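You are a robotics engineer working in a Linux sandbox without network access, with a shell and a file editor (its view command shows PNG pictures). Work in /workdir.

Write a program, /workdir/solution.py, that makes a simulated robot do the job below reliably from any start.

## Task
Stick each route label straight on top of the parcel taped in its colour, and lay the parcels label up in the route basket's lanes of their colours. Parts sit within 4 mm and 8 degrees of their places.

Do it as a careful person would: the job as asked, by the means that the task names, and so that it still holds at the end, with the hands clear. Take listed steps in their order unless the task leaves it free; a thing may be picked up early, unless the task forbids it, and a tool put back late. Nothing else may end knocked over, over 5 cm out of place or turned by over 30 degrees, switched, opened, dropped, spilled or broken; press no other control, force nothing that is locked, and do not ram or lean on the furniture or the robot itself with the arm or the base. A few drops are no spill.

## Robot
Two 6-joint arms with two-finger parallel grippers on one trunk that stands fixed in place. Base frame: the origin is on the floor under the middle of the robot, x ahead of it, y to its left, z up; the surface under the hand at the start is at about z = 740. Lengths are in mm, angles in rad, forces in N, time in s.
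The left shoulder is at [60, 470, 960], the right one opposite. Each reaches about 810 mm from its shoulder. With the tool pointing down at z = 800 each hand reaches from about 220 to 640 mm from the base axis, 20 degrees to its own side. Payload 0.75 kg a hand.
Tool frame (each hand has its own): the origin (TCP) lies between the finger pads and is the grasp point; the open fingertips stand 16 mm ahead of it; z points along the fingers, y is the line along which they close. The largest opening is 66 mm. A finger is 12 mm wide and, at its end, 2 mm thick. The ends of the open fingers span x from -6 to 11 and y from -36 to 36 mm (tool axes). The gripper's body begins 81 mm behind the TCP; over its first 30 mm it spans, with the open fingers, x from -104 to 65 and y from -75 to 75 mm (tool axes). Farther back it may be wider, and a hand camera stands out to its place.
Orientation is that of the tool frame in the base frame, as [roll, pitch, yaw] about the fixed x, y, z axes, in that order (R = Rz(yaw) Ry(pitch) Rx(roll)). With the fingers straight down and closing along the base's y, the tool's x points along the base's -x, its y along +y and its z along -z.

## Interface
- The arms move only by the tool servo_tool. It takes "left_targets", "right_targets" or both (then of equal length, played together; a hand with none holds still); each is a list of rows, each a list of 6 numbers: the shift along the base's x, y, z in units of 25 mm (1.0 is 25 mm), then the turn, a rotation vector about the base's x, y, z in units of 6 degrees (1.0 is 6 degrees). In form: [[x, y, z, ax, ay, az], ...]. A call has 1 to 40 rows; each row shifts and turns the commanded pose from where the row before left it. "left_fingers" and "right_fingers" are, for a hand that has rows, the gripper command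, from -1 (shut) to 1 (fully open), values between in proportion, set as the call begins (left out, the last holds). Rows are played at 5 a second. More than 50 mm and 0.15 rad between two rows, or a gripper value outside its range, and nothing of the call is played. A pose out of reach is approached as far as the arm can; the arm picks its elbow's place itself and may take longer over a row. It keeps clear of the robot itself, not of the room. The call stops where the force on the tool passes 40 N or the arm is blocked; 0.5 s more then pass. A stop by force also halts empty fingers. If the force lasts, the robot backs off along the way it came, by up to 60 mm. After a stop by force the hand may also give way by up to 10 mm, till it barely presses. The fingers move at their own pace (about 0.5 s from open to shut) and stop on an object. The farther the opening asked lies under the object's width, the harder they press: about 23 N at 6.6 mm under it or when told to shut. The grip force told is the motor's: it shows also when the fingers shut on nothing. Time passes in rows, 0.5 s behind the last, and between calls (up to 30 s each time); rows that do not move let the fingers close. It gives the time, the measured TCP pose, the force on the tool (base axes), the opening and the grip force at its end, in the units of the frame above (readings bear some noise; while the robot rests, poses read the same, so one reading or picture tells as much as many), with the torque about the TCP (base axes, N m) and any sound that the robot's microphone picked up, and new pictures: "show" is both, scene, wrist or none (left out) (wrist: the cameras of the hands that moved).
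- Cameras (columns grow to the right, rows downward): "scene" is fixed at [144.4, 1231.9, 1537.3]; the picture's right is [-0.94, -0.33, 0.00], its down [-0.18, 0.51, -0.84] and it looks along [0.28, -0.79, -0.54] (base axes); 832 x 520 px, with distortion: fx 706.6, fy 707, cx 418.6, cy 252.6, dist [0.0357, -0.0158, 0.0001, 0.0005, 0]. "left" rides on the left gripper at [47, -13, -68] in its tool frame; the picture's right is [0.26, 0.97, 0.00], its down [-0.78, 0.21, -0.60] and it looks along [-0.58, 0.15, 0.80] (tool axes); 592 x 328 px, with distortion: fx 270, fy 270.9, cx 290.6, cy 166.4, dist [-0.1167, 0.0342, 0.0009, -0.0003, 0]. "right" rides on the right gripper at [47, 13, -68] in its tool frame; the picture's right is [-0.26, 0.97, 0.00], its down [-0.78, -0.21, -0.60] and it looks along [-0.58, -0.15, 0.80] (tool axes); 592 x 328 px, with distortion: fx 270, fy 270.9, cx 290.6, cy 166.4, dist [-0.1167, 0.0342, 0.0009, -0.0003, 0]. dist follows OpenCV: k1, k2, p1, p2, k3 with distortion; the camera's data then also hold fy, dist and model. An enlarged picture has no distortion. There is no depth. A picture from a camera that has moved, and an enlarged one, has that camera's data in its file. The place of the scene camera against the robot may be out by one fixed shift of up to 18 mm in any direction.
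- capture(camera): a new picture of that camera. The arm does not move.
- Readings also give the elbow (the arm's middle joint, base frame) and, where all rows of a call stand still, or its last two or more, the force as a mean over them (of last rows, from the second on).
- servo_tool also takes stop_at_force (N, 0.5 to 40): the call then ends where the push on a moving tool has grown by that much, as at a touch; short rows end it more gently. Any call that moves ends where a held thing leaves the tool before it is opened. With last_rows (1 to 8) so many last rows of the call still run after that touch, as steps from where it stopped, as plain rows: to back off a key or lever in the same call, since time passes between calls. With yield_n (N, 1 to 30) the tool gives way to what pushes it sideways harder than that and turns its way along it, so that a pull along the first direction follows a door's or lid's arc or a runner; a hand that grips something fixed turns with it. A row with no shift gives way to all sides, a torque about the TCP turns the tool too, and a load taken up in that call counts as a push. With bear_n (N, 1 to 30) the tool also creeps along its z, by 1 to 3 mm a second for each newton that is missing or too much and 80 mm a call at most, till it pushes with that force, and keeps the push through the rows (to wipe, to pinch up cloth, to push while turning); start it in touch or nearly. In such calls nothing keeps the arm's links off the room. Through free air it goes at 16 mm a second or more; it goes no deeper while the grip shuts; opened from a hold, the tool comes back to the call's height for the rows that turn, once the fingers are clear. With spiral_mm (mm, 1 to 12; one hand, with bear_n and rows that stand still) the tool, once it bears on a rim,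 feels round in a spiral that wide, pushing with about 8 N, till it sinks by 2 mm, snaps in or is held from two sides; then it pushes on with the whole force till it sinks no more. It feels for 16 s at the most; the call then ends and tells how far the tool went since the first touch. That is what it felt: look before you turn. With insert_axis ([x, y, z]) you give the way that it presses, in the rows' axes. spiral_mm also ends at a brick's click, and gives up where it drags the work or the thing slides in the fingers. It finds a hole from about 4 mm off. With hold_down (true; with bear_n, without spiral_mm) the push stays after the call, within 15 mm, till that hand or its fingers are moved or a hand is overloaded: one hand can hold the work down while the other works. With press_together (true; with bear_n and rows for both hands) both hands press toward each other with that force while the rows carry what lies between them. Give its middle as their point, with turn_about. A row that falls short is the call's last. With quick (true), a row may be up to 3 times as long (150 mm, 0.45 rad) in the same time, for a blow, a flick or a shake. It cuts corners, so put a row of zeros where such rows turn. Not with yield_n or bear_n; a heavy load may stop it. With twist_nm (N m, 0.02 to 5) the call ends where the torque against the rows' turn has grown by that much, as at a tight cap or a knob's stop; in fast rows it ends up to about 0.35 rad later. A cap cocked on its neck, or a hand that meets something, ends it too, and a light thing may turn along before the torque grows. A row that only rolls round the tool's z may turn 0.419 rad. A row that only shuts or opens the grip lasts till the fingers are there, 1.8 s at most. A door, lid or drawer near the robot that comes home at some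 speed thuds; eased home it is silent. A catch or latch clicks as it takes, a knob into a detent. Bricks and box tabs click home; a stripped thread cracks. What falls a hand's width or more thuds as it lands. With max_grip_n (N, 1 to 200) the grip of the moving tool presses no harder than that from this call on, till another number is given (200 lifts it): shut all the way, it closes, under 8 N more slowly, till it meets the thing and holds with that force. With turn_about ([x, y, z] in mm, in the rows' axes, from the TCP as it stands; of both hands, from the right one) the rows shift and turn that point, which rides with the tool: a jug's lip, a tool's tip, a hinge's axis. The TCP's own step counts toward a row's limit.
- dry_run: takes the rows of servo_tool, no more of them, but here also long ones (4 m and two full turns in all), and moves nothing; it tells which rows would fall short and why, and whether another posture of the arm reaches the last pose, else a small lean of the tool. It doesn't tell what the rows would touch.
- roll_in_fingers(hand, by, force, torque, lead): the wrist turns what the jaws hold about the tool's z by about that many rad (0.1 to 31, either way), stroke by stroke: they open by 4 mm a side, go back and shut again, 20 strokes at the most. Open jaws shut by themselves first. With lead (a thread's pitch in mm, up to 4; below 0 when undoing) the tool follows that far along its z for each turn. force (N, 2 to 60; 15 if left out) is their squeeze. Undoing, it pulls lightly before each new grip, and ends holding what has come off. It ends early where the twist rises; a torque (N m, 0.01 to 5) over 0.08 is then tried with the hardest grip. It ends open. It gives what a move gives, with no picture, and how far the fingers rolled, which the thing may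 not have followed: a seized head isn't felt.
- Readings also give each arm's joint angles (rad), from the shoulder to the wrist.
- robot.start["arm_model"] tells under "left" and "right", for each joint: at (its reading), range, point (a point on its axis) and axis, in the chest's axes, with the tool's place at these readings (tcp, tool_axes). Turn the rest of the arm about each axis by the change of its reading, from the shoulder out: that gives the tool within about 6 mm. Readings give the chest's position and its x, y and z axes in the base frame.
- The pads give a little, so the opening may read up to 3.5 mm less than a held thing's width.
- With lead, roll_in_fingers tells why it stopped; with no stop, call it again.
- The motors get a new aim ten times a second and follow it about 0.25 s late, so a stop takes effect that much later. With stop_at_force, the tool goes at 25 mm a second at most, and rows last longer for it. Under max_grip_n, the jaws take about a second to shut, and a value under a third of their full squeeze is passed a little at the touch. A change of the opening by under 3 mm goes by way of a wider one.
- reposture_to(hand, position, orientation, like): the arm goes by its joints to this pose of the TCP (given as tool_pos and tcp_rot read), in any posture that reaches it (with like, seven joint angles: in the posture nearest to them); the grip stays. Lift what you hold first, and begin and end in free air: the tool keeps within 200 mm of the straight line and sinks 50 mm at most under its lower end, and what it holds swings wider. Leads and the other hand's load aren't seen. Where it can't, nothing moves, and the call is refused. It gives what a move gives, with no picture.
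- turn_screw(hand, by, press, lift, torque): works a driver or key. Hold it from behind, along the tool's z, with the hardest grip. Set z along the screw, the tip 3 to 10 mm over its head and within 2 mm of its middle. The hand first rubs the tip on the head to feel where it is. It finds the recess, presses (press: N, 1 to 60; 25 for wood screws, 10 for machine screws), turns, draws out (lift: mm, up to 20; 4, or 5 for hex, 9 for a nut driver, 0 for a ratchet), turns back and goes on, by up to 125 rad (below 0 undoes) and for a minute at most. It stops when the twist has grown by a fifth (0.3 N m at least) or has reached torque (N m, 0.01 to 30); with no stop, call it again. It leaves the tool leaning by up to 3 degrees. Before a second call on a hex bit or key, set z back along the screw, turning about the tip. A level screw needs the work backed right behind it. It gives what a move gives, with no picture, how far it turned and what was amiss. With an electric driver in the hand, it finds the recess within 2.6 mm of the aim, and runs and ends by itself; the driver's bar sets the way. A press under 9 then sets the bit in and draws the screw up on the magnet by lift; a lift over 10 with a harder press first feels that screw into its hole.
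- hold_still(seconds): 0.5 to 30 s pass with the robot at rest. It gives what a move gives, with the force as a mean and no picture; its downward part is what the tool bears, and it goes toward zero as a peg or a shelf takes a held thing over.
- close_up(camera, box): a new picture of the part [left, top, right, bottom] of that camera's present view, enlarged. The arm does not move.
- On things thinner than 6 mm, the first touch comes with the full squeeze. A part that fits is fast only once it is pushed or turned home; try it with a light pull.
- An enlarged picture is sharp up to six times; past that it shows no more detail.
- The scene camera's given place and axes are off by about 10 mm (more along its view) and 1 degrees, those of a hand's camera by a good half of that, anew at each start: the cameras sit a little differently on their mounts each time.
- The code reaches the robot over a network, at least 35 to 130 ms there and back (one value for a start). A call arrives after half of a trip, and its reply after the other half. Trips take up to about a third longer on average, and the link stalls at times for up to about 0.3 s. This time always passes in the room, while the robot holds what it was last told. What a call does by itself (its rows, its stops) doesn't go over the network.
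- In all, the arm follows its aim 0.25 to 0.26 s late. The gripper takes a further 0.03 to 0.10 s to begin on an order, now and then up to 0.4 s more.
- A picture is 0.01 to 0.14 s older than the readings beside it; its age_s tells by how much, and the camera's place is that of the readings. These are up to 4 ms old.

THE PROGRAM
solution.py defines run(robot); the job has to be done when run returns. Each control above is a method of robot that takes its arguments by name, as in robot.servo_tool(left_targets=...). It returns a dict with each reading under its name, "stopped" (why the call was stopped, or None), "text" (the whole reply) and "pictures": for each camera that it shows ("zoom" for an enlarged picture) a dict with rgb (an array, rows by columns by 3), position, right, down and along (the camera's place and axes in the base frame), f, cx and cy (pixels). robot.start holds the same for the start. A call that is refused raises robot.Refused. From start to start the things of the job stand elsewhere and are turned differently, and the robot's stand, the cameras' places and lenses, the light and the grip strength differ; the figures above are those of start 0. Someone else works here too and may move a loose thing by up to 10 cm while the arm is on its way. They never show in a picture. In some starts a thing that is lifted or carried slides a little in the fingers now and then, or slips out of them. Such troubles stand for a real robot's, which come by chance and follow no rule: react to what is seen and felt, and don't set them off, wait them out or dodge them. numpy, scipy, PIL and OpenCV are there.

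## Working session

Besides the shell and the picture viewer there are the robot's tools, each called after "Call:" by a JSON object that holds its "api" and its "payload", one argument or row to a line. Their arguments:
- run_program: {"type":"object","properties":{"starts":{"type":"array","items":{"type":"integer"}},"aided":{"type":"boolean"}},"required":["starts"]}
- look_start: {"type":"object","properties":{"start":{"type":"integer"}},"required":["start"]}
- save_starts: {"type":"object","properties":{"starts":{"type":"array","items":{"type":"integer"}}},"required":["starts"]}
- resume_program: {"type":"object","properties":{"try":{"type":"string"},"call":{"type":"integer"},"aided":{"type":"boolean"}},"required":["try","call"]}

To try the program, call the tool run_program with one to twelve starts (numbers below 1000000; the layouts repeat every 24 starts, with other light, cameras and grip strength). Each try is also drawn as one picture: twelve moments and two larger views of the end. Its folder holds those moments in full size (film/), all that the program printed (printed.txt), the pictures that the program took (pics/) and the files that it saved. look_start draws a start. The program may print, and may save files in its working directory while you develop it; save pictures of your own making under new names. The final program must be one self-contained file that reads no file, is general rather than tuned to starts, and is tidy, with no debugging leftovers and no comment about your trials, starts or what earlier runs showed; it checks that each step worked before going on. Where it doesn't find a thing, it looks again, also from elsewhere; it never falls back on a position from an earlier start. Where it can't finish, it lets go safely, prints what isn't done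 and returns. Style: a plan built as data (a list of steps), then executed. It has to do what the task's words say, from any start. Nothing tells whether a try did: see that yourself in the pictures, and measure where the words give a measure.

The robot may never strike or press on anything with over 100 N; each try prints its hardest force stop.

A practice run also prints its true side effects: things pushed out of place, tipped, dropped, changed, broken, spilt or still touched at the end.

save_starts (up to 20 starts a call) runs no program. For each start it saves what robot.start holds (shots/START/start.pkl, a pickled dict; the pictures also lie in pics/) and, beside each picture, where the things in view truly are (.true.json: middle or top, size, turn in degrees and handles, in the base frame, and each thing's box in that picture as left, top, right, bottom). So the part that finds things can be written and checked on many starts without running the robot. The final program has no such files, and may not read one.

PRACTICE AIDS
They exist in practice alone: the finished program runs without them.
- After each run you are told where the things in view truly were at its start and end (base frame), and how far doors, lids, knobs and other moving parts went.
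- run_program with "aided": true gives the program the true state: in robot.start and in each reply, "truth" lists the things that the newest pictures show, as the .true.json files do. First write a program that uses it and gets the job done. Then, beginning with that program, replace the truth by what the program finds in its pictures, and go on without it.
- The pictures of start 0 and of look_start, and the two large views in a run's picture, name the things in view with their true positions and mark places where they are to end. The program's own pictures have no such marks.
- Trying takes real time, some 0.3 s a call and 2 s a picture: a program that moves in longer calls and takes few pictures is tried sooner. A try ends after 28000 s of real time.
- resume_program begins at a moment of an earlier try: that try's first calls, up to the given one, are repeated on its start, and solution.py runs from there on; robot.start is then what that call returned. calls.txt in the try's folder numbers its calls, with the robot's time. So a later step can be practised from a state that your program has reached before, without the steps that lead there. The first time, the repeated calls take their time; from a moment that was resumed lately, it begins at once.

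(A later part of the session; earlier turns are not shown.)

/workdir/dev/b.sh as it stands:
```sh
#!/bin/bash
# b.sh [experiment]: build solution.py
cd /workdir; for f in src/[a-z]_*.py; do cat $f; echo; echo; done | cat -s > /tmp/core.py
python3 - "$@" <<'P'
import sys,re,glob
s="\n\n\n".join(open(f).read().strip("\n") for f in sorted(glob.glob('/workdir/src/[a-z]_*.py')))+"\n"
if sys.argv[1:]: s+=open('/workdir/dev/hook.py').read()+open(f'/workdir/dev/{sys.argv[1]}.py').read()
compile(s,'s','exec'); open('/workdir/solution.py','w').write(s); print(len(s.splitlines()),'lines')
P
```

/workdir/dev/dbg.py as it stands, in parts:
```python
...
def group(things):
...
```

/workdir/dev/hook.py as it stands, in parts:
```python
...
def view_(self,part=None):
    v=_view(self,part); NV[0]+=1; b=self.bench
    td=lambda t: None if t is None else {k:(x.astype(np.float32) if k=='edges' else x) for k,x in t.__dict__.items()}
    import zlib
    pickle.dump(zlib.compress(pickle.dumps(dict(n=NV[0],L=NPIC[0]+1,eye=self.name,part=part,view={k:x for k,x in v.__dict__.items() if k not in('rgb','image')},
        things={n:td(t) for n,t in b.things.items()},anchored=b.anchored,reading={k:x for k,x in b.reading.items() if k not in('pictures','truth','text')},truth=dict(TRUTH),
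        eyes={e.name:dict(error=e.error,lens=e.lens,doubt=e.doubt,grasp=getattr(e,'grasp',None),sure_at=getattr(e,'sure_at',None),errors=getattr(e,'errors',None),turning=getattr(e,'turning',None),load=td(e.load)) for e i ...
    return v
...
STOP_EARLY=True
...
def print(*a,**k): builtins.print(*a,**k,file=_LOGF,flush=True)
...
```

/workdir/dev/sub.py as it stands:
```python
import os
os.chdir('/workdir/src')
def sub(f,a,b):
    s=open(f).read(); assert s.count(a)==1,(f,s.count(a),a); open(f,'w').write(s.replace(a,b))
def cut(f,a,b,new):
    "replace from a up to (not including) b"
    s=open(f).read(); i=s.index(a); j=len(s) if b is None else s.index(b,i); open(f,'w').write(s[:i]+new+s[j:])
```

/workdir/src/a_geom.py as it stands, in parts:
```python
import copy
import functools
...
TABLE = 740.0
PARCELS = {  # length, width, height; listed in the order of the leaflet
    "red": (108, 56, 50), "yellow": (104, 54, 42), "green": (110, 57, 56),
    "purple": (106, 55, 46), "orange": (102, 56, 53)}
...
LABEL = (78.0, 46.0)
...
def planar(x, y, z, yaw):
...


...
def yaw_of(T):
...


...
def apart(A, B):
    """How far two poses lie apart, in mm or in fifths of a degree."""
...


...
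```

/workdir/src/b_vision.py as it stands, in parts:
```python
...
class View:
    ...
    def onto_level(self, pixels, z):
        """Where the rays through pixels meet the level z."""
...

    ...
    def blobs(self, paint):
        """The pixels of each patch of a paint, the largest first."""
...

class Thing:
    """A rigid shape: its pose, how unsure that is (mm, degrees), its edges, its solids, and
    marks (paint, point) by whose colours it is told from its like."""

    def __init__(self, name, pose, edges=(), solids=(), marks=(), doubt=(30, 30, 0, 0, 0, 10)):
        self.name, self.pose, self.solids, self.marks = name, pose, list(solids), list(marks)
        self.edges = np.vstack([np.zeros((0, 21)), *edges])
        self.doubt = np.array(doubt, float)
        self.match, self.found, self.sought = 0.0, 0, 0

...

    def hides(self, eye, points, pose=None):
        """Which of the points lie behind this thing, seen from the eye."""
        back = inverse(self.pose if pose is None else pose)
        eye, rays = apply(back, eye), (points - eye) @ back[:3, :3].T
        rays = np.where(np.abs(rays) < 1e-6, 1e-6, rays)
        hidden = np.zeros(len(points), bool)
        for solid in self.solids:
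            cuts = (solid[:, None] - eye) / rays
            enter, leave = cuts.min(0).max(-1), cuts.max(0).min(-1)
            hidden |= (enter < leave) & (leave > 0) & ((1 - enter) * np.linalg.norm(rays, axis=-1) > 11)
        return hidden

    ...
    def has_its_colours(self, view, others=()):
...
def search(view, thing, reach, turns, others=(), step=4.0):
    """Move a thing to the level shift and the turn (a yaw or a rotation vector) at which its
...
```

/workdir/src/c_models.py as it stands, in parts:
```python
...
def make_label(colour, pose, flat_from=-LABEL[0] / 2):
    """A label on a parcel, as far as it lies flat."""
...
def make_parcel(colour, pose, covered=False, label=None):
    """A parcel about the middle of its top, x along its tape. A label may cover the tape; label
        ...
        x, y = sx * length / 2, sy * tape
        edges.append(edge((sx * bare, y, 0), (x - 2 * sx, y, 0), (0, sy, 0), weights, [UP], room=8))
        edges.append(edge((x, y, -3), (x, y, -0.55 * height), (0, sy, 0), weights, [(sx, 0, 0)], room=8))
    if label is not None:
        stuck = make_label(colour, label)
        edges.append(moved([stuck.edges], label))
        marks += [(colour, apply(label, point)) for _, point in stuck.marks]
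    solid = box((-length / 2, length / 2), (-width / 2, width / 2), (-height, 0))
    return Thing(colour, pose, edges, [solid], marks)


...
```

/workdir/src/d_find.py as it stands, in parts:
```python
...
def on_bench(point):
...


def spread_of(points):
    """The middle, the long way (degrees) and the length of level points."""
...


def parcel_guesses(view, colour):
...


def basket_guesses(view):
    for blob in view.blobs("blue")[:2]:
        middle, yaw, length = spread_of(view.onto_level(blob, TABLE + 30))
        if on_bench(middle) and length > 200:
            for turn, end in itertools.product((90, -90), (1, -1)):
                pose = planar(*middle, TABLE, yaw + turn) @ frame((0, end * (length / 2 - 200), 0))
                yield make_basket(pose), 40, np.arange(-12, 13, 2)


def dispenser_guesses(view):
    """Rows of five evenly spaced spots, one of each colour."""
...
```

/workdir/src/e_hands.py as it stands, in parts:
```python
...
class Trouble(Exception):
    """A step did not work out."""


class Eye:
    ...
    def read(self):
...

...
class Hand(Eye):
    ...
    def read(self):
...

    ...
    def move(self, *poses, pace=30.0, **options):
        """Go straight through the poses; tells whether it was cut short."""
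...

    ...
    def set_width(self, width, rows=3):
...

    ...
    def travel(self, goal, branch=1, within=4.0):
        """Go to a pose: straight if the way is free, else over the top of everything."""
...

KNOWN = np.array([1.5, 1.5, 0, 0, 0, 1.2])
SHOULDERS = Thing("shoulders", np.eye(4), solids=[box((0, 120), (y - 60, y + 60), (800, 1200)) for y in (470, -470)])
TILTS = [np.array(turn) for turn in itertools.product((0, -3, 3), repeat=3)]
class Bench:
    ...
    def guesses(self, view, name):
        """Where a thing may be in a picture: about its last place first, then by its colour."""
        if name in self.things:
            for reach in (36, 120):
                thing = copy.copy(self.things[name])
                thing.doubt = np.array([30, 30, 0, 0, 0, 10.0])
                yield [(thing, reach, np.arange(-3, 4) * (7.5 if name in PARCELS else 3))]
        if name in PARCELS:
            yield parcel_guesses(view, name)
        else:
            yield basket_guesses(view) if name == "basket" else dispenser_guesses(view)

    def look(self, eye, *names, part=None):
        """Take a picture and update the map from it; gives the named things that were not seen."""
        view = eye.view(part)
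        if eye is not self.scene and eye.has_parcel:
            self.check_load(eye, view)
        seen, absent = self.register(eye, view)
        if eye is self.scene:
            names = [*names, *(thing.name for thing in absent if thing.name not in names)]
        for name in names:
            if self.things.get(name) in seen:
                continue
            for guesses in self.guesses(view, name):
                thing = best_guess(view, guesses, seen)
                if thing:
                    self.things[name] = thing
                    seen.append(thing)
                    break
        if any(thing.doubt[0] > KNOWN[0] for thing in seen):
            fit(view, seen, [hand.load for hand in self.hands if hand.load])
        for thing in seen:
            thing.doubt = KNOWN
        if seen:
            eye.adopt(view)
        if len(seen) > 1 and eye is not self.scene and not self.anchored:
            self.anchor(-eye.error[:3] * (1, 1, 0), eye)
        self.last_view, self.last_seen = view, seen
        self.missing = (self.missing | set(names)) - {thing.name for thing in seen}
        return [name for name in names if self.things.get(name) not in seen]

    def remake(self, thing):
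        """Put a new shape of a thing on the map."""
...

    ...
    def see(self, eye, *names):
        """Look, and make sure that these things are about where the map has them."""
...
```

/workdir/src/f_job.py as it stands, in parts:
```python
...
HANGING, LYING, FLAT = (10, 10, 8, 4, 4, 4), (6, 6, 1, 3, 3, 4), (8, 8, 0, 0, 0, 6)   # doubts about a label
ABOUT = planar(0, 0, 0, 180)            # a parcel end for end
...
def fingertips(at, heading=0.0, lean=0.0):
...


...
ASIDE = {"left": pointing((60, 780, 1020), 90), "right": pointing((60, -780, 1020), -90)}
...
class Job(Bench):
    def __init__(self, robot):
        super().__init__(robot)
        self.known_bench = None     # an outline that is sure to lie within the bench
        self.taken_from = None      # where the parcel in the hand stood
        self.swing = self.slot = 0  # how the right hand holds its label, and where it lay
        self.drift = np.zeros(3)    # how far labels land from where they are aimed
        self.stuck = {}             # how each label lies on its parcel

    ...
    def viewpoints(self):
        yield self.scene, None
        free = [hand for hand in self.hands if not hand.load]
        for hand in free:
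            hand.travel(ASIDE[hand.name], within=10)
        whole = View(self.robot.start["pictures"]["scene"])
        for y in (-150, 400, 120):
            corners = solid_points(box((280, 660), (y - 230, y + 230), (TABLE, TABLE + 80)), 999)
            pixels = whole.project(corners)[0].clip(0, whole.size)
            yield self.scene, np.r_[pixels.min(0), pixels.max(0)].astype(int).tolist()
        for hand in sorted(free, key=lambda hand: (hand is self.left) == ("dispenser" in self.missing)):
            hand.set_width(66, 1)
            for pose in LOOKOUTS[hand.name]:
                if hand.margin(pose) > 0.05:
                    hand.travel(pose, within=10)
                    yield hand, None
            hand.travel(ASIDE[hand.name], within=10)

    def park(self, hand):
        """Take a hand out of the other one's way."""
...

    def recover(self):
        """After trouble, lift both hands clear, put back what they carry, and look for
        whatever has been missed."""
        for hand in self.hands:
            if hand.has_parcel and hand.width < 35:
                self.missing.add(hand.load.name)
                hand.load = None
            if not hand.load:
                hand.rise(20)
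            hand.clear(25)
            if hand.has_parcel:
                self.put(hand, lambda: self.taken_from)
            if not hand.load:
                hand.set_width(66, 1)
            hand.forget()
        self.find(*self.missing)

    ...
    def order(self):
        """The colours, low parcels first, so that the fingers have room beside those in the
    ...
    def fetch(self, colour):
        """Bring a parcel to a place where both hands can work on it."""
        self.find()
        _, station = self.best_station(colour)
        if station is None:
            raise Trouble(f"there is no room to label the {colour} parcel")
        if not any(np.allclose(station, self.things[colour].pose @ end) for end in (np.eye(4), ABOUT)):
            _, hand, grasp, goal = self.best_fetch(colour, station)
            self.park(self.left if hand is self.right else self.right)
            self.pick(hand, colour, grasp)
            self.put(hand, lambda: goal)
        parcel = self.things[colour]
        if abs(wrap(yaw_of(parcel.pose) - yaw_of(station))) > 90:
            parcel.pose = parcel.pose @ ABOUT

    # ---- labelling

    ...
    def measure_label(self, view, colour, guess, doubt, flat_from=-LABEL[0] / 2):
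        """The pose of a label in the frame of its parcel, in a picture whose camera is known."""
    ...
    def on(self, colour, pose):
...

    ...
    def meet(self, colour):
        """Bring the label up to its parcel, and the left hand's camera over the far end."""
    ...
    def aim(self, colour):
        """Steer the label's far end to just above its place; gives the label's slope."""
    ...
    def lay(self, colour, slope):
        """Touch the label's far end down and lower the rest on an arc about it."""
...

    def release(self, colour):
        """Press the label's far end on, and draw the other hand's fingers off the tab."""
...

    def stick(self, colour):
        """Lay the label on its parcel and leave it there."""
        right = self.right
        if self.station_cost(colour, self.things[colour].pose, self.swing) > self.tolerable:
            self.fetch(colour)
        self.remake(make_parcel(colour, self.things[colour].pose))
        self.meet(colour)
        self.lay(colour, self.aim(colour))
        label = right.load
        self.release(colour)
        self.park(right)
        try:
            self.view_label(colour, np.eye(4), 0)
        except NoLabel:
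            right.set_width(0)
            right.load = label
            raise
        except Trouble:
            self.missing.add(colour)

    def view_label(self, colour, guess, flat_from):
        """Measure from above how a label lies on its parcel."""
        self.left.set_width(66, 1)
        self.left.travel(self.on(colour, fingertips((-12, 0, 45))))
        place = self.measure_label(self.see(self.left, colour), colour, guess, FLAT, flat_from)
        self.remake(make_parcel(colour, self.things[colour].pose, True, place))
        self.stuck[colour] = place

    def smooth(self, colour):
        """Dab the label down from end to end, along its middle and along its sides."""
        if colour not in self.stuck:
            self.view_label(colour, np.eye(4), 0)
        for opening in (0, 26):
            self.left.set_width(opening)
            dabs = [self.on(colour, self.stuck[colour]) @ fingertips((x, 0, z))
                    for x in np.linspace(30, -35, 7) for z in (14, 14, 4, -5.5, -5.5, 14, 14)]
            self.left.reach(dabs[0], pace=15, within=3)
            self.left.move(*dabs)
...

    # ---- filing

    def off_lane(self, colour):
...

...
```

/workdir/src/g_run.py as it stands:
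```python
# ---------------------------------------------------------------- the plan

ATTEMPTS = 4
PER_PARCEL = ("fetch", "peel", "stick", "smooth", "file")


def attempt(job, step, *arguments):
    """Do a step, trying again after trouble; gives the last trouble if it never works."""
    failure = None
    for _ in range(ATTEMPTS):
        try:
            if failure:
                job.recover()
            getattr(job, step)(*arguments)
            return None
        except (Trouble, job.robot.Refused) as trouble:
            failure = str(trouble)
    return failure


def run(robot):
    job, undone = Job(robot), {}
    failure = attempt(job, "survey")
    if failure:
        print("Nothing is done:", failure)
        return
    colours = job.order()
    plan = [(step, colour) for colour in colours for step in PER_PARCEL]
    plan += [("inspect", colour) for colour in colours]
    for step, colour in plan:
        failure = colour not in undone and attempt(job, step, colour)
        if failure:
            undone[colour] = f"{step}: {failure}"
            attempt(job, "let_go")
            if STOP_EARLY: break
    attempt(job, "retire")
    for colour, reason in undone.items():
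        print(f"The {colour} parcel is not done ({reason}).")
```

```bash
cd /workdir; cat > /tmp/e.py <<'E'
exec(open('/workdir/dev/sub.py').read())
cut('f_job.py','    def stick(','    # ---- filing','''    def stick(self, colour):
        """Lay the label on its parcel and leave it there."""
        self.remake(make_parcel(colour, self.things[colour].pose))
        if apart(self.things[colour].pose, self.station) > 25:
            self.fetch(colour)
        self.meet(colour)
        self.lay(colour, self.aim(colour))
        self.release(colour)
        self.stuck[colour] = np.eye(4)
        self.park(self.right)

    def view_label(self, colour, flat_from):
        """Measure from above how a label lies on its parcel."""
        self.left.set_width(66, 1)
        self.left.travel(self.on(colour, fingertips((-12, 0, 45))))
        view, pose = self.see(self.left, colour), self.things[colour].pose
        if Thing("tape", pose, marks=[(colour, (x, 0, 0)) for x in (-20, -10, 0, 10)]).has_its_colours(view):
            self.right.set_width(0)
            self.right.load = make_label(colour, self.right.pose @ self.right.grasp)
            raise Trouble(f"the {colour} label has stayed on the fingers", back=1)
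        self.stuck[colour] = self.measure_label(view, colour, self.stuck[colour], FLAT, flat_from)
        self.remake(make_parcel(colour, self.things[colour].pose, True, self.stuck[colour]))

    def smooth(self, colour):
        """Dab the label down from end to end, along its middle and along its sides."""
        for opening in (0, 26):
            self.view_label(colour, 0)
            self.left.set_width(opening)
            dabs = [self.on(colour, self.stuck[colour]) @ fingertips((x, 0, z))
                    for x in np.linspace(30, -35, 7) for z in (14, 14, 4, -5.5, -5.5, 14, 14)]
            self.left.reach(dabs[0], pace=15, within=3)
            self.left.move(*dabs)
        self.view_label(colour, -LABEL[0] / 2)

''')
sub('f_job.py','''        self.drift = np.zeros(3)    # how far labels land from where they are aimed
''','''        self.station = None         # where the parcel that is being labelled should stand
''')
sub('f_job.py','''            parcel.pose = parcel.pose @ ABOUT
''','''            parcel.pose = parcel.pose @ ABOUT
        self.station = parcel.pose
''')
sub('f_job.py','''                self.missing.add(hand.load.name)
                hand.load = None
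''','''                lost, hand.load = hand.load, None
                lost.pose = planar(*lost.at[:2], TABLE + PARCELS[lost.name][2], yaw_of(lost.pose))
                self.missing.add(lost.name)
''')
sub('e_hands.py','''    """A step did not work out."""
''','''    """A step did not work out. The plan is taken up again at it, or so many steps back."""

    def __init__(self, reason, back=0):
        super().__init__(reason)
        self.back = back
''')
cut('e_hands.py','''        if name in self.things:
            for reach in (36''','''    def look(''','''        known = self.things.get(name)
        if known:
            for reach in (36, 120):
                yield [(known.guessed_at(known.pose), reach, np.arange(-3, 4) * (7.5 if name in PARCELS else 3))]
        if name in PARCELS:
            yield labelled_guesses(view, known) if known and known.covered else parcel_guesses(view, name)
        else:
            yield basket_guesses(view) if name == "basket" else dispenser_guesses(view)

''')
sub('b_vision.py','''    def hides(self''','''    def guessed_at(self, pose):
        guess = copy.copy(self)
        guess.pose, guess.doubt = pose, UNSURE
        return guess

    def hides(self''')
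sub('b_vision.py','doubt=(30, 30, 0, 0, 0, 10)','doubt=UNSURE')
sub('b_vision.py','''class Thing:''','''UNSURE, KNOWN = np.array([30, 30, 0, 0, 0, 10.0]), np.array([1.5, 1.5, 0, 0, 0, 1.2])


class Thing:''')
sub('e_hands.py','''KNOWN = np.array([1.5, 1.5, 0, 0, 0, 1.2])
''','')
sub('c_models.py','''    return Thing(colour, pose, edges, [solid], marks)''','''    parcel = Thing(colour, pose, edges, [solid], marks)
    parcel.covered = covered
    return parcel''')
sub('d_find.py','''def basket_guesses''','''def labelled_guesses(view, parcel):
    """A label leaves too little of the tape to tell which way its parcel lies."""
    level = TABLE + PARCELS[parcel.name][2]
    for blob in view.blobs(parcel.name)[:6]:
        middle, _, length = spread_of(view.onto_level(blob, level))
        if on_bench(middle) and 15 < length < 120:
            yield parcel.guessed_at(planar(*middle, level, 0)), 64, np.arange(0, 360, 10)


def basket_guesses''')
open('g_run.py','w').write('''# ---------------------------------------------------------------- the plan

ATTEMPTS = 4
PER_PARCEL = ("fetch", "peel", "stick", "smooth", "file")


def execute(job, plan):
    """Work through (step, *arguments)s, trying again after trouble; gives the reason if a step
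    never works."""
    troubles, at, reason = collections.Counter(), 0, None
    while at < len(plan):
        step, *arguments = plan[at]
        try:
            if reason:
                job.recover()
            getattr(job, step)(*arguments)
            at, reason = at + 1, None
        except (Trouble, job.robot.Refused) as trouble:
            reason = f"{step}: {trouble}"
            troubles[step] += 1
            if troubles[step] == ATTEMPTS:
                return reason
            at -= getattr(trouble, "back", 0)
    return None


def run(robot):
    job, undone = Job(robot), {}
    reason = execute(job, [("survey",)])
    if reason:
        print(f"No parcel is done ({reason}).")
        return
    colours = job.order()
    plan = [(colour, [(step, colour) for step in PER_PARCEL]) for colour in colours]
    plan += [(colour, [("inspect", colour)]) for colour in colours]
    for colour, steps in plan:
        reason = colour not in undone and execute(job, steps)
        if reason:
            undone[colour] = reason
            execute(job, [("let_go",)])
            if STOP_EARLY: break
    execute(job, [("retire",)])
    for colour, reason in undone.items():
        print(f"The {colour} parcel is not done ({reason}).")
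''')
sub('a_geom.py','import copy','import collections\nimport copy')
E
python3 /tmp/e.py; sed -i "s/'drift','slot'/'station','slot'/" dev/hook.py; sed -n '/    def peel/,/    def measure_label/p' src/f_job.py; dev/b.sh x5
```

```text
    def peel(self, colour):
        """Pinch a label's tab and peel it off the dispenser."""
        hand, swing = self.right, self.best_swing(colour)
        self.park(self.left)
        hand.set_width(33, 1)
        hand.travel(self.label(colour) @ at_tab(swing, 70), SIDEWAYS)
        self.see(hand, "dispenser")
        for back in (25, 0, 0):
            hand.reach(self.label(colour) @ at_tab(swing, back), pace=10)
            self.see(hand, "dispenser")
            if np.linalg.norm(between(hand.pose, self.label(colour) @ at_tab(swing))[:3]) < 2.5:
                break
        hand.set_width(0)
        hand.rise(72, pace=8)
        dispenser, view = self.things["dispenser"], hand.view()
        if make_label(colour, self.label(colour)).has_its_colours(view):
            hand.set_width(33)
            raise Trouble(f"the {colour} label stayed on the dispenser")
        self.swing, self.slot = swing, dispenser.slots[colour]
        self.remake(make_dispenser(dispenser.pose, {c: y for c, y in dispenser.slots.items() if c != colour}))
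        hand.load = make_label(colour, np.eye(4))
        hand.grasp = inverse(pinching((0, 0, 0), swing)) @ hanging(PINCH_PITCH + 3, PINCH_DEPTH - LABEL[0] / 2)
        hand.carry()

    def measure_label(self, view, colour, guess, doubt, flat_from=-LABEL[0] / 2):
1709 lines
```

```bash
cd /workdir; cat > /tmp/e.py <<'E'
exec(open('/workdir/dev/sub.py').read())
sub('f_job.py','''        free = [hand for hand in self.hands if not hand.load]
        for hand in free:
            hand.travel(ASIDE[hand.name], within=10)
''','''        free = [hand for hand in self.hands if not hand.load]
        for hand in self.hands:
            if hand in free:
                hand.travel(ASIDE[hand.name], within=10)
            else:
                self.park(hand)
''')
E
python3 /tmp/e.py; dev/b.sh x5
```

```text
1712 lines
```

Call:
{"api": "run_program", "payload": {
  "starts": [0,1,2,5,7,8],
  "aided": true
}}

```text
start 0: the program ran to its end; ended at 880 s after 675 calls; force stops 0; side effects: none; picture: runs/028_start0/film.png
truly, at the start (base frame, mm): route basket middle [578.0, 290.0, 787.0], turned -79.0 degrees; red-taped parcel middle [313.0, 69.0, 765.0], turned 88.0 degrees; red route label middle [560.0, -49.0, 815.0], turned -102.0 degrees; yellow-taped parcel middle [311.0, 530.0, 761.0], turned 43.0 degrees; yellow route label middle [522.0, -228.0, 815.0], turned -102.0 degrees; green-taped parcel middle [366.0, -174.0, 768.0], turned -104.0 degrees; green route label middle [573.0, 11.0, 815.0], turned -102.0 degrees; purple-taped parcel middle [341.0, 264.0, 763.0], turned 124.0 degrees; purple route label middle [535.0, -168.0, 815.0], turned -102.0 degrees; orange-taped parcel middle [344.0, 396.0, 766.0], turned -75.0 degrees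; orange route label middle [548.0, -108.0, 815.0], turned -102.0 degrees; label dispenser middle [582.0, -115.0, 777.0], turned -102.0 degrees
truly, at the end (base frame, mm): route basket middle [578.0, 290.0, 787.0], turned -79.0 degrees; red-taped parcel middle [547.0, 436.0, 769.0], turned -79.0 degrees; red route label middle [547.0, 434.0, 794.0], turned -79.0 degrees; yellow-taped parcel middle [564.0, 362.0, 765.0], turned -79.0 degrees; yellow route label middle [564.0, 361.0, 786.0], turned -79.0 degrees; green-taped parcel middle [577.0, 292.0, 772.0], turned 101.0 degrees; green route label middle [578.0, 289.0, 800.0], turned -80.0 degrees; purple-taped parcel middle [593.0, 217.0, 767.0], turned 101.0 degrees; purple route label middle [593.0, 217.0, 790.0], turned -79.0 degrees; orange-taped parcel middle [608.0, 146.0, 770.0], turned -78.0 degrees; orange route label middle [606.0, 145.0, 797.0], turned -78.0 degrees; leaflet middle [807.0, 213.0, 873.0], turned -90.0 degrees; track roller middle [525.0, -535.0, 762.0], turned 90.0 degrees; label dispenser middle [582.0, -115.0, 777.0], turned -102.0 degrees; track roller middle [525.0, -578.0, 762.0], turned 90.0 degrees; brake roller middle [525.0, -615.0, 762.0], turned 90.0 degrees
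truly, parts that move: brown folding box inner wall turns from 90 (shut) to 0 (open) degrees: -0 at the start, -0 to -0 on the way, -0 at the end; brown folding box right front ear turns from 90 (shut) to 0 (open) degrees: -0 at the start, -0 to -0 on the way, -0 at the end; brown folding box left front ear turns from 90 (shut) to 0 (open) degrees: -0 at the start, -0 to -0 on the way, -0 at the end; brown folding box left side turns from 90 (shut) to 0 (open) degrees: -0 at the start, -0 to -0 on the way, -0 at the end
file ('orange',) L101: row 1 steps farther than a row can; nothing moved
file ('orange',) L106: the left hand was held up on its way
wall 1090 red L-0,-2,0 P-3,1,0 yel L-0,-1,0 P-0,-1,0 gre L0,-3,-1 P-1,2,0 pur L0,0,-0 P1,-1,0 ora L-2,-1,0 P2,1,1

start 1: the program ran to its end; ended at 905 s after 689 calls; force stops 0; side effects: none; picture: runs/028_start1/film.png
truly, at the start (base frame, mm): route basket middle [527.0, 318.0, 787.0], turned -96.0 degrees; red-taped parcel middle [314.0, 186.0, 765.0], turned -110.0 degrees; red route label middle [491.0, -69.0, 815.0], turned -82.0 degrees; yellow-taped parcel middle [323.0, 559.0, 761.0], turned -48.0 degrees; yellow route label middle [518.0, -250.0, 815.0], turned -82.0 degrees; green-taped parcel middle [367.0, 1.0, 768.0], turned -130.0 degrees; green route label middle [483.0, -8.0, 815.0], turned -82.0 degrees; purple-taped parcel middle [320.0, 295.0, 763.0], turned -70.0 degrees; purple route label middle [509.0, -189.0, 815.0], turned -82.0 degrees; orange-taped parcel middle [316.0, 402.0, 766.0], turned -70.0 degrees; orange route label middle [500.0, -129.0, 815.0], turned -82.0 degrees; label dispenser middle [535.0, -124.0, 777.0], turned -82.0 degrees; leaflet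 middle [788.0, 239.0, 873.0], turned -86.0 degrees
truly, at the end (base frame, mm): route basket middle [527.0, 318.0, 787.0], turned -96.0 degrees; red-taped parcel middle [542.0, 463.0, 769.0], turned 84.0 degrees; red route label middle [542.0, 466.0, 794.0], turned -96.0 degrees; yellow-taped parcel middle [537.0, 392.0, 765.0], turned -97.0 degrees; yellow route label middle [535.0, 393.0, 786.0], turned -96.0 degrees; green-taped parcel middle [527.0, 319.0, 772.0], turned 83.0 degrees; green route label middle [527.0, 319.0, 800.0], turned -96.0 degrees; purple-taped parcel middle [520.0, 243.0, 767.0], turned -96.0 degrees; purple route label middle [520.0, 246.0, 790.0], turned -96.0 degrees; orange-taped parcel middle [511.0, 171.0, 770.0], turned -97.0 degrees; orange route label middle [510.0, 170.0, 797.0], turned -96.0 degrees; leaflet middle [788.0, 239.0, 873.0], turned -86.0 degrees; label dispenser middle [535.0, -124.0, 777.0], turned -82.0 degrees; track roller middle [525.0, -535.0, 762.0], turned 90.0 degrees; track roller middle [525.0, -578.0, 762.0], turned 90.0 degrees; plaster box middle [505.0, 680.0, 751.0], turned 5.0 degrees
truly, parts that move: brown folding box left front ear turns from 90 (shut) to 0 (open) degrees: -0 at the start, -0 to -0 on the way, -0 at the end; brown folding box left side turns from 90 (shut) to 0 (open) degrees: -0 at the start, -0 to -0 on the way, -0 at the end; brown folding box inner wall turns from 90 (shut) to 0 (open) degrees: -0 at the start, -0 to -0 on the way, -0 at the end; brown folding box wall top turns from 90 (shut) to 0 (open) degrees: -0 at the start, -0 to -0 on the way, -0 at the end
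fetch ('red',) L7: the red has been moved
fetch ('red',) L11: the red parcel slipped out
fetch ('purple',) L70: the left hand was held up on its way
wall 1097 red L-0,3,0 P-0,-2,0 yel L-2,1,1 P2,1,-1 gre L0,0,1 P-0,1,-1 pur L-0,3,0 P1,-1,0 ora L-1,-1,1 P-1,0,-1

start 2: the program ran to its end; ended at 967 s after 681 calls; force stops 0; side effects: none; picture: runs/028_start2/film.png
truly, at the start (base frame, mm): route basket middle [561.0, 411.0, 787.0], turned 99.0 degrees; red-taped parcel middle [320.0, 277.0, 765.0], turned -62.0 degrees; red route label middle [520.0, -29.0, 815.0], turned -97.0 degrees; yellow-taped parcel middle [350.0, 611.0, 761.0], turned -23.0 degrees; yellow route label middle [499.0, -211.0, 815.0], turned -97.0 degrees; green-taped parcel middle [358.0, 72.0, 768.0], turned 112.0 degrees; green route label middle [527.0, 32.0, 815.0], turned -97.0 degrees; purple-taped parcel middle [542.0, 134.0, 763.0], turned -83.0 degrees; purple route label middle [506.0, -150.0, 815.0], turned -97.0 degrees; orange-taped parcel middle [375.0, 434.0, 766.0], turned 85.0 degrees; orange route label middle [513.0, -90.0, 815.0], turned -97.0 degrees; track roller middle [525.0, -657.0, 762.0], turned 90.0 degrees; track roller middle [525.0, -614.0, 762.0], turned 90.0 degrees; brake roller middle [525.0, -565.0, 762.0], turned 90.0 degrees; roller rest middle [525.0, -568.0, 746.0], turned -90.0 degrees; track roller middle [525.0, -528.0, 762.0], turned 90.0 degrees
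truly, at the end (base frame, mm): route basket middle [561.0, 411.0, 787.0], turned 99.0 degrees; red-taped parcel middle [585.0, 267.0, 769.0], turned 99.0 degrees; red route label middle [584.0, 266.0, 794.0], turned 100.0 degrees; yellow-taped parcel middle [573.0, 337.0, 765.0], turned 100.0 degrees; yellow route label middle [574.0, 337.0, 786.0], turned 100.0 degrees; green-taped parcel middle [562.0, 410.0, 772.0], turned -81.0 degrees; green route label middle [564.0, 409.0, 800.0], turned 100.0 degrees; purple-taped parcel middle [552.0, 484.0, 767.0], turned 99.0 degrees; purple route label middle [552.0, 483.0, 790.0], turned 99.0 degrees; orange-taped parcel middle [538.0, 556.0, 770.0], turned -81.0 degrees; orange route label middle [536.0, 559.0, 797.0], turned 100.0 degrees; brown folding box left front ear middle [317.0, 896.0, 741.0], turned to -0.0 degrees (shut 90.0, open 0.0); hand cream box middle [355.0, 730.0, 753.0], turned -5.0 degrees; brown folding box left side middle [317.0, 998.0, 741.0], turned to -0.0 degrees (shut 90.0, open 0.0)
truly, parts that move: brown folding box left front ear turns from 90 (shut) to 0 (open) degrees: -0 at the start, -0 to -0 on the way, -0 at the end; brown folding box left side turns from 90 (shut) to 0 (open) degrees: -0 at the start, -0 to -0 on the way, -0 at the end; brown folding box inner wall turns from 90 (shut) to 0 (open) degrees: -0 at the start, -0 to -0 on the way, -0 at the end; brown folding box wall top turns from 90 (shut) to 0 (open) degrees: -0 at the start, -0 to -0 on the way, -0 at the end
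inspect ('yellow',) L140: the left camera does not see the basket where it was
inspect ('yellow',) L145: the left camera does not see the basket where it was
file ('yellow',) L150: the yellow lane is out of reach
inspect ('yellow',) L150: the yellow lane is out of reach
file ('yellow',) L155: the yellow lane is out of reach
wall 1192 red L1,1,1 P-1,-2,0 yel L-1,0,-0 P-0,1,1 gre L-2,1,1 P-1,1,0 pur L0,1,-0 P-3,0,0 ora L2,-3,1 P0,1,0

start 5: the program ran to its end; ended at 746 s after 597 calls; force stops 0; side effects: none; picture: runs/028_start5/film.png
truly, at the start (base frame, mm): route basket middle [611.0, 295.0, 787.0], turned -93.0 degrees; red-taped parcel middle [413.0, 140.0, 765.0], turned -81.0 degrees; red route label middle [444.0, -126.0, 815.0], turned -69.0 degrees; yellow-taped parcel middle [355.0, 507.0, 761.0], turned 163.0 degrees; yellow route label middle [511.0, -296.0, 815.0], turned -69.0 degrees; green-taped parcel middle [323.0, -21.0, 768.0], turned 13.0 degrees; green route label middle [422.0, -69.0, 815.0], turned -69.0 degrees; purple-taped parcel middle [435.0, 376.0, 763.0], turned 76.0 degrees; purple route label middle [489.0, -240.0, 815.0], turned -69.0 degrees; orange-taped parcel middle [377.0, 236.0, 766.0], turned -97.0 degrees; orange route label middle [466.0, -183.0, 815.0], turned -69.0 degrees; label dispenser middle [499.0, -170.0, 777.0], turned -69.0 degrees
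truly, at the end (base frame, mm): route basket middle [611.0, 294.0, 787.0], turned -93.0 degrees; red-taped parcel middle [620.0, 442.0, 769.0], turned -93.0 degrees; red route label middle [620.0, 442.0, 794.0], turned -92.0 degrees; yellow-taped parcel middle [615.0, 370.0, 765.0], turned 87.0 degrees; yellow route label middle [615.0, 370.0, 786.0], turned -92.0 degrees; green-taped parcel middle [323.0, -21.0, 768.0], turned 13.0 degrees; green route label middle [423.0, -69.0, 815.0], turned -68.0 degrees; purple-taped parcel middle [606.0, 221.0, 767.0], turned -93.0 degrees; purple route label middle [604.0, 220.0, 790.0], turned -93.0 degrees; orange-taped parcel middle [607.0, 149.0, 770.0], turned 88.0 degrees; orange route label middle [606.0, 148.0, 797.0], turned -92.0 degrees; leaflet middle [824.0, 152.0, 873.0], turned -91.0 degrees; label dispenser middle [500.0, -170.0, 777.0], turned -68.0 degrees
truly, parts that move: brown folding box inner wall turns from 90 (shut) to 0 (open) degrees: -0 at the start, -0 to -0 on the way, -0 at the end; brown folding box right front ear turns from 90 (shut) to 0 (open) degrees: -0 at the start, -0 to -0 on the way, -0 at the end; brown folding box wall top turns from 90 (shut) to 0 (open) degrees: -0 at the start, -0 to -0 on the way, -0 at the end
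fetch ('yellow',) L32: the yellow has been moved
peel ('yellow',) L43: the right camera does not see the dispenser where it was
file ('orange',) L110: row 1 steps farther than a row can; nothing moved
file ('orange',) L121: the left hand was held up on its way
file ('orange',) L124: the left hand was held up on its way
wall 930 red L0,0,1 P1,0,0 yel L0,-0,1 P0,2,0 gre pur L-2,-1,-0 P-1,1,0 ora L-1,-1,0 P4,3,1

start 7: the program ran to its end; ended at 908 s after 667 calls; force stops 0; side effects: none; picture: runs/028_start7/film.png
truly, at the start (base frame, mm): route basket middle [559.0, 351.0, 787.0], turned -87.0 degrees; red-taped parcel middle [373.0, 199.0, 765.0], turned -81.0 degrees; red route label middle [507.0, -50.0, 815.0], turned -94.0 degrees; yellow-taped parcel middle [346.0, 433.0, 761.0], turned -93.0 degrees; yellow route label middle [494.0, -232.0, 815.0], turned -94.0 degrees; green-taped parcel middle [374.0, -55.0, 768.0], turned -119.0 degrees; green route label middle [511.0, 11.0, 815.0], turned -94.0 degrees; purple-taped parcel middle [391.0, 315.0, 763.0], turned -73.0 degrees; purple route label middle [499.0, -172.0, 815.0], turned -94.0 degrees; orange-taped parcel middle [349.0, 85.0, 766.0], turned 91.0 degrees; orange route label middle [503.0, -111.0, 815.0], turned -94.0 degrees; label dispenser middle [538.0, -113.0, 777.0], turned -94.0 degrees
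truly, at the end (base frame, mm): route basket middle [559.0, 351.0, 787.0], turned -87.0 degrees; red-taped parcel middle [550.0, 497.0, 769.0], turned -87.0 degrees; red route label middle [550.0, 497.0, 794.0], turned -87.0 degrees; yellow-taped parcel middle [555.0, 425.0, 765.0], turned 93.0 degrees; yellow route label middle [555.0, 426.0, 786.0], turned -87.0 degrees; green-taped parcel middle [562.0, 350.0, 772.0], turned 93.0 degrees; green route label middle [562.0, 351.0, 800.0], turned -86.0 degrees; purple-taped parcel middle [564.0, 278.0, 767.0], turned -87.0 degrees; purple route label middle [564.0, 278.0, 790.0], turned -87.0 degrees; orange-taped parcel middle [569.0, 203.0, 770.0], turned -87.0 degrees; orange route label middle [569.0, 203.0, 797.0], turned -87.0 degrees; leaflet middle [787.0, 258.0, 873.0], turned -93.0 degrees; label dispenser middle [539.0, -113.0, 777.0], turned -94.0 degrees; track roller middle [525.0, -535.0, 762.0], turned 90.0 degrees; plaster box middle [505.0, 680.0, 751.0], turned 5.0 degrees; track roller middle [525.0, -578.0, 762.0], turned 90.0 degrees
truly, parts that move: brown folding box inner wall turns from 90 (shut) to 0 (open) degrees: -0 at the start, -0 to -0 on the way, -0 at the end; brown folding box right front ear turns from 90 (shut) to 0 (open) degrees: -0 at the start, -0 to -0 on the way, -0 at the end
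inspect ('red',) L143: the left camera does not see the red where it was
wall 1118 red L0,-0,0 P-1,-2,0 yel L0,1,0 P-0,0,0 gre L0,1,1 P3,-1,0 pur L0,-0,0 P1,1,0 ora L0,0,0 P2,-0,0

start 8: the program ran to its end; ended at 938 s after 744 calls; force stops 0; side effects: none; picture: runs/028_start8/film.png
truly, at the start (base frame, mm): route basket middle [571.0, 201.0, 787.0], turned -95.0 degrees; red-taped parcel middle [392.0, 76.0, 765.0], turned -72.0 degrees; red route label middle [538.0, -163.0, 815.0], turned -92.0 degrees; yellow-taped parcel middle [407.0, 449.0, 761.0], turned 22.0 degrees; yellow route label middle [533.0, -346.0, 815.0], turned -92.0 degrees; green-taped parcel middle [427.0, -85.0, 768.0], turned -9.0 degrees; green route label middle [540.0, -102.0, 815.0], turned -92.0 degrees; purple-taped parcel middle [397.0, 183.0, 763.0], turned -89.0 degrees; purple route label middle [534.0, -285.0, 815.0], turned -92.0 degrees; orange-taped parcel middle [324.0, 268.0, 766.0], turned -93.0 degrees; orange route label middle [536.0, -224.0, 815.0], turned -92.0 degrees; label dispenser middle [571.0, -225.0, 777.0], turned -92.0 degrees
truly, at the end (base frame, mm): route basket middle [571.0, 201.0, 787.0], turned -95.0 degrees; red-taped parcel middle [584.0, 352.0, 769.0], turned -95.0 degrees; red route label middle [582.0, 351.0, 794.0], turned -95.0 degrees; yellow-taped parcel middle [580.0, 277.0, 765.0], turned -95.0 degrees; yellow route label middle [578.0, 277.0, 786.0], turned -95.0 degrees; green-taped parcel middle [573.0, 203.0, 772.0], turned -95.0 degrees; green route label middle [571.0, 203.0, 800.0], turned -95.0 degrees; purple-taped parcel middle [564.0, 129.0, 767.0], turned 85.0 degrees; purple route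 label middle [563.0, 130.0, 790.0], turned -95.0 degrees; orange route label middle [555.0, 52.0, 797.0], turned -96.0 degrees; plaster box middle [505.0, 580.0, 751.0], turned 5.0 degrees; label dispenser middle [572.0, -225.0, 777.0], turned -92.0 degrees; hand cream box middle [355.0, 580.0, 753.0], turned -4.0 degrees; leaflet middle [800.0, 36.0, 873.0], turned -89.0 degrees
truly, parts that move: brown folding box inner wall turns from 90 (shut) to 0 (open) degrees: -0 at the start, -0 to -0 on the way, -0 at the end; brown folding box wall top turns from 90 (shut) to 0 (open) degrees: -0 at the start, -0 to -0 on the way, -0 at the end; brown folding box front wall turns from 90 (shut) to 0 (open) degrees: -0 at the start, -0 to -0 on the way, -0 at the end
file ('red',) L31: the red lane is out of reach
file ('red',) L32: the red lane is out of reach
file ('red',) L33: the red lane is out of reach
file ('red',) L148: the red lane is out of reach
inspect ('red',) L148: the red lane is out of reach
wall 1173 red L-2,-1,0 P-0,4,0 yel L-2,-0,0 P2,2,0 gre L-2,-0,0 P2,2,0 pur L-1,1,-0 P-1,2,0 ora L-4,-0,-1 P1,-1,0
```

```bash
cd /workdir; cat > dev/sum.py <<'E'
"summary of runs: troubles and own measures"
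import sys,glob,re
for run in sorted(sum((glob.glob(f'/workdir/runs/{a}*') for a in sys.argv[1:]),[])):
    print('---',run.split('/')[-1]); L=open(run+'/log.txt').read().split('\n'); last='';n='';fol='';out=[]
    for l in L:
        m=re.match(r' L(\d+)',l)
        if m: n=m.group(1)
        m=re.search(r'label on parcel \[(.*?)\] (\S+)',l)
        if m: last=' '.join(m.group(1).split())+' '+m.group(2)
        if 'follow' in l: fol=' '.join(l.split('[')[1].split()[:3])
        if l.startswith('!!') or '[stop]' in l: print('  ',f'L{n}',l[:120].replace('Trouble',''))
        if l.startswith('RESULT'):
            w=re.sub(r'\s+',' ',l).replace('[ ','[').split('own'); 
            if w[0].split()[1] not in out: out.append(w[0].split()[1]); print('  ',w[0][7:10],'label',last,'| follow',fol,'| lane',w[0].split('lane')[1],'own',w[1])
E
python3 dev/sum.py 028; grep -A13 -m3 "      end" runs/028_start1/log.txt | grep follow | head -24
```

```text
--- 028_start0
   yel label -0.4 -1. -0.3 | follow -0.2 -0.1 0.7 | lane  [-0. -0.7 4. 0. ]  own  [0.1 1. 0. ]
   pur label -0.2 0.1 0.2 | follow -0.8 -0.5 -0.6 | lane  [0.8 -0.5 4. 180. ]  own  [0.2 1. 0.3]
   red label -0.4 -2.3 -0.1 | follow 8.5 3.2 22.3 | lane  [-2.6 1.2 4. 0. ]  own  [2.5 1.7 0.1]
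   L101 !! file orange Refused('row 1 steps farther than a row can; nothing moved') Traceback (most recent call last):
   L106 !! file orange ('the left hand was held up on its way') 
   ora label -1.5 -0.4 -0.2 | follow 6. 3.8 21.6 | lane  [2. 0.9 3.5 1. ]  own  [1.4 0.1 0.7]
   gre label 0.7 -3. -0.8 | follow 1.1 -0.4 0.8 | lane  [-0.6 2.2 4. 180. ]  own  [1.6 1.1 0. ]
--- 028_start1
   L7 !! fetch red ('the red has been moved') 
   L11    [stop] 38 stopped in row 5 (left hand): the held thing left the tool; the commanded pose is now the measured one
   L11 !! fetch red ('the red parcel slipped out') 
   red label -0.1 2.5 0.4 | follow -1. -1.4 -1.7 | lane  [-0.1 -3.2 4. 180. ]  own  [1.7 2. 0.1]
   yel label -1.4 0.6 0.2 | follow 0.2 0.3 0.6 | lane  [2.2 0.6 4. -1. ]  own  [1. 0.4 0.6]
   L70    [stop] 308 stopped in row 6 (left hand): the held thing left the tool; the commanded pose is now the measured one
   L70 !! fetch purple ('the left hand was held up on its way') 
   pur label -0.1 2.6 0.3 | follow -0.2 -1.3 -2.1 | lane  [0.9 -1.3 4. 0. ]  own  [0.5 0.5 0.3]
   ora label -0.5 -0.6 0.5 | follow 0.1 -0.1 -0.8 | lane  [-0.5 0.1 3.5 -1. ]  own  [1.4 0.7 0.5]
   gre label 0.1 0.2 0.3 | follow 0.6 0.4 0.5 | lane  [-0.1 1. 4. 179. ]  own  [1.9 0.4 0.6]
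--- 028_start2
   yel label 0.1 0. 0.2 | follow 0.4 0.3 0.9 | lane  [-0.3 1. 4. 1. ]  own  [1.8 1.3 0.6]
   pur label 0.7 1.1 -0.1 | follow 0. -0.6 -0.2 | lane  [-2.5 0.5 4. -0. ]  own  [2.4 0. 0.2]
   red label 1.6 0. 0.4 | follow 0.4 -0.5 0.9 | lane  [-1.2 -2. 4. -0. ]  own  [2.3 1. 0. ]
   ora label 2.2 -2.8 0.8 | follow 0.6 0.9 4.9 | lane  [0. 1.2 3.5 -180. ]  own  [0.5 0. 0.1]
   gre label -0.7 0.9 0.4 | follow -0.1 1. 0.7 | lane  [-0.8 1.1 4. -180. ]  own  [1.3 0.3 0.1]
   L140 !! inspect yellow ('the left camera does not see the basket where it was') 
   L145 !! inspect yellow ('the left camera does not see the basket where it was') 
   L150 !! file yellow ('the yellow lane is out of reach') 
   L150 !! inspect yellow ('the yellow lane is out of reach') 
   L155 !! file yellow ('the yellow lane is out of reach') 
   L155 !! inspect yellow ('the yellow lane is out of reach') 
--- 028_start5
   red label -0. 0.1 0.6 | follow 0.8 -0.4 1.6 | lane  [1.3 -1.7 4. -0. ]  own  [0.1 0.7 0.1]
   L32 !! fetch yellow ('the yellow has been moved') 
   L43 !! peel yellow ('the right camera does not see the dispenser where it was') 
   yel label 0. -0. 0.7 | follow -0. 0.4 0.5 | lane  [0. 2.1 4. -180. ]  own  [0.9 1.4 0. ]
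   pur label -1.6 -1.4 0.1 | follow 0.6 -0.2 0.7 | lane  [-1.2 0.8 4. -0. ]  own  [2.4 0.1 0.1]
   L110 !! file orange Refused('row 1 steps farther than a row can; nothing moved') Traceback (most recent call last):
   L121 !! file orange ('the left hand was held up on its way') 
   L124 !! file orange ('the left hand was held up on its way') 
   L127 !! file orange ('the left hand was held up on its way') 
--- 028_start7
   ora label -0.1 0.3 -0.1 | follow -0.1 -0.5 0.6 | lane  [2.2 -0.3 3.5 0. ]  own  [2. 0.9 0.2]
   yel label 0.1 0.7 -0.2 | follow 0.6 -0.4 -0.1 | lane  [-0.1 0.1 4. 180. ]  own  [0.4 0.1 0.2]
   pur label 0.1 -0.5 -0.1 | follow 1. 0.2 1.8 | lane  [1.2 0.8 4. 0. ]  own  [0.8 1.3 0.3]
   red label -0.4 -0.1 0.1 | follow 0.3 0.7 0.7 | lane  [-1.3 -1.7 4. 0. ]  own  [1.8 1.4 0.2]
   gre label 0.1 0.3 0.5 | follow 0.2 -1.2 -0.5 | lane  [2.9 -1.2 4. 180. ]  own  [1. 1.1 0.1]
   L143 !! inspect red ('the left camera does not see the red where it was') 
--- 028_start8
   L31 !! file red ('the red lane is out of reach') 
   L32 !! file red ('the red lane is out of reach') 
   L33 !! file red ('the red lane is out of reach') 
   red label -1.7 -0.8 -0.1 | follow 0.7 0.4 1.5 | lane  [-0.2 3.6 4. 0. ]  own  [1.1 2.5 0.3]
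   yel label -1.7 0.1 0.4 | follow -0.5 0.6 1. | lane  [2.3 2.5 4. 0. ]  own  [0.9 1.4 0.2]
   pur label -1.1 0.6 0.3 | follow 0.9 -0.3 0.6 | lane  [-0.7 1.7 4. 180. ]  own  [1.4 1.6 0.1]
   ora label -2.9 -0.7 -0.5 | follow 0.7 0.8 1.6 | lane  [1. -1.5 3.5 180. ]  own  [0. 2.2 0.2]
   gre label -2. 0.1 0.7 | follow 0.7 -0.9 1.7 | lane  [1.8 2.2 4. 0. ]  own  [0.1 1.2 0. ]
   L148 !! file red ('the red lane is out of reach') 
   L148 !! inspect red ('the red lane is out of reach') 
   L150 !! file red ('the red lane is out of reach') 
   L150 !! inspect red ('the red lane is out of reach') 
   L152 !! file red ('the red lane is out of reach') 
   L152 !! inspect red ('the red lane is out of reach') 
   L154 !! file red ('the red lane is out of reach') 
   L154 !! inspect red ('the red lane is out of reach') 
      follow [-0.3 -0.2  0.3 -0.   0.1  0.3]
      follow [ 0.5 -0.2  1.3  0.2 -0.   0. ]
      follow [ 0.3  0.6  2.5  0.3 -0.2 -0.1]
      follow [ 0.5  0.5  2.2  0.1 -0.  -0.2]
      follow [ 0.7 -0.3 -1.8 -0.1  0.  -0.2]
      follow [-0.3 -1.  -2.8 -0.4  0.   0.3]
      follow [-0.6 -0.3 -0.4 -0.3 -0.1 -0. ]
      follow [-0.4 -0.6  1.1 -0.  -0.   0.1]
      follow [ 0.5  0.4  0.6 -0.1 -0.1  0.1]
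      follow [-0.7  0.1  1.2  0.4  0.3  0.3]
      follow [-1.  -1.4 -1.7  0.   0.3 -0.3]
      follow [ 0.9 -1.5  0.5 -0.2 -0.  -0.2]
      follow [ 0.9 -0.9  1.6  0.1  0.  -0. ]
      follow [ 2.1  1.1  3.7  0.4 -0.2  0.1]
      follow [-0.   0.2  1.4  0.2 -0.   0. ]
      follow [ 0.5 -1.4 -3.3 -0.2  0.2 -0.2]
      follow [-0.5 -0.4 -1.7 -0.3 -0.   0.1]
      follow [ 0.   0.8  0.3 -0.3 -0.2  0.1]
      follow [-0.8 -1.1 -1.6 -0.   0.2  0.1]
      follow [-0.2 -1.1  0.4 -0.1  0.2 -0.2]
```

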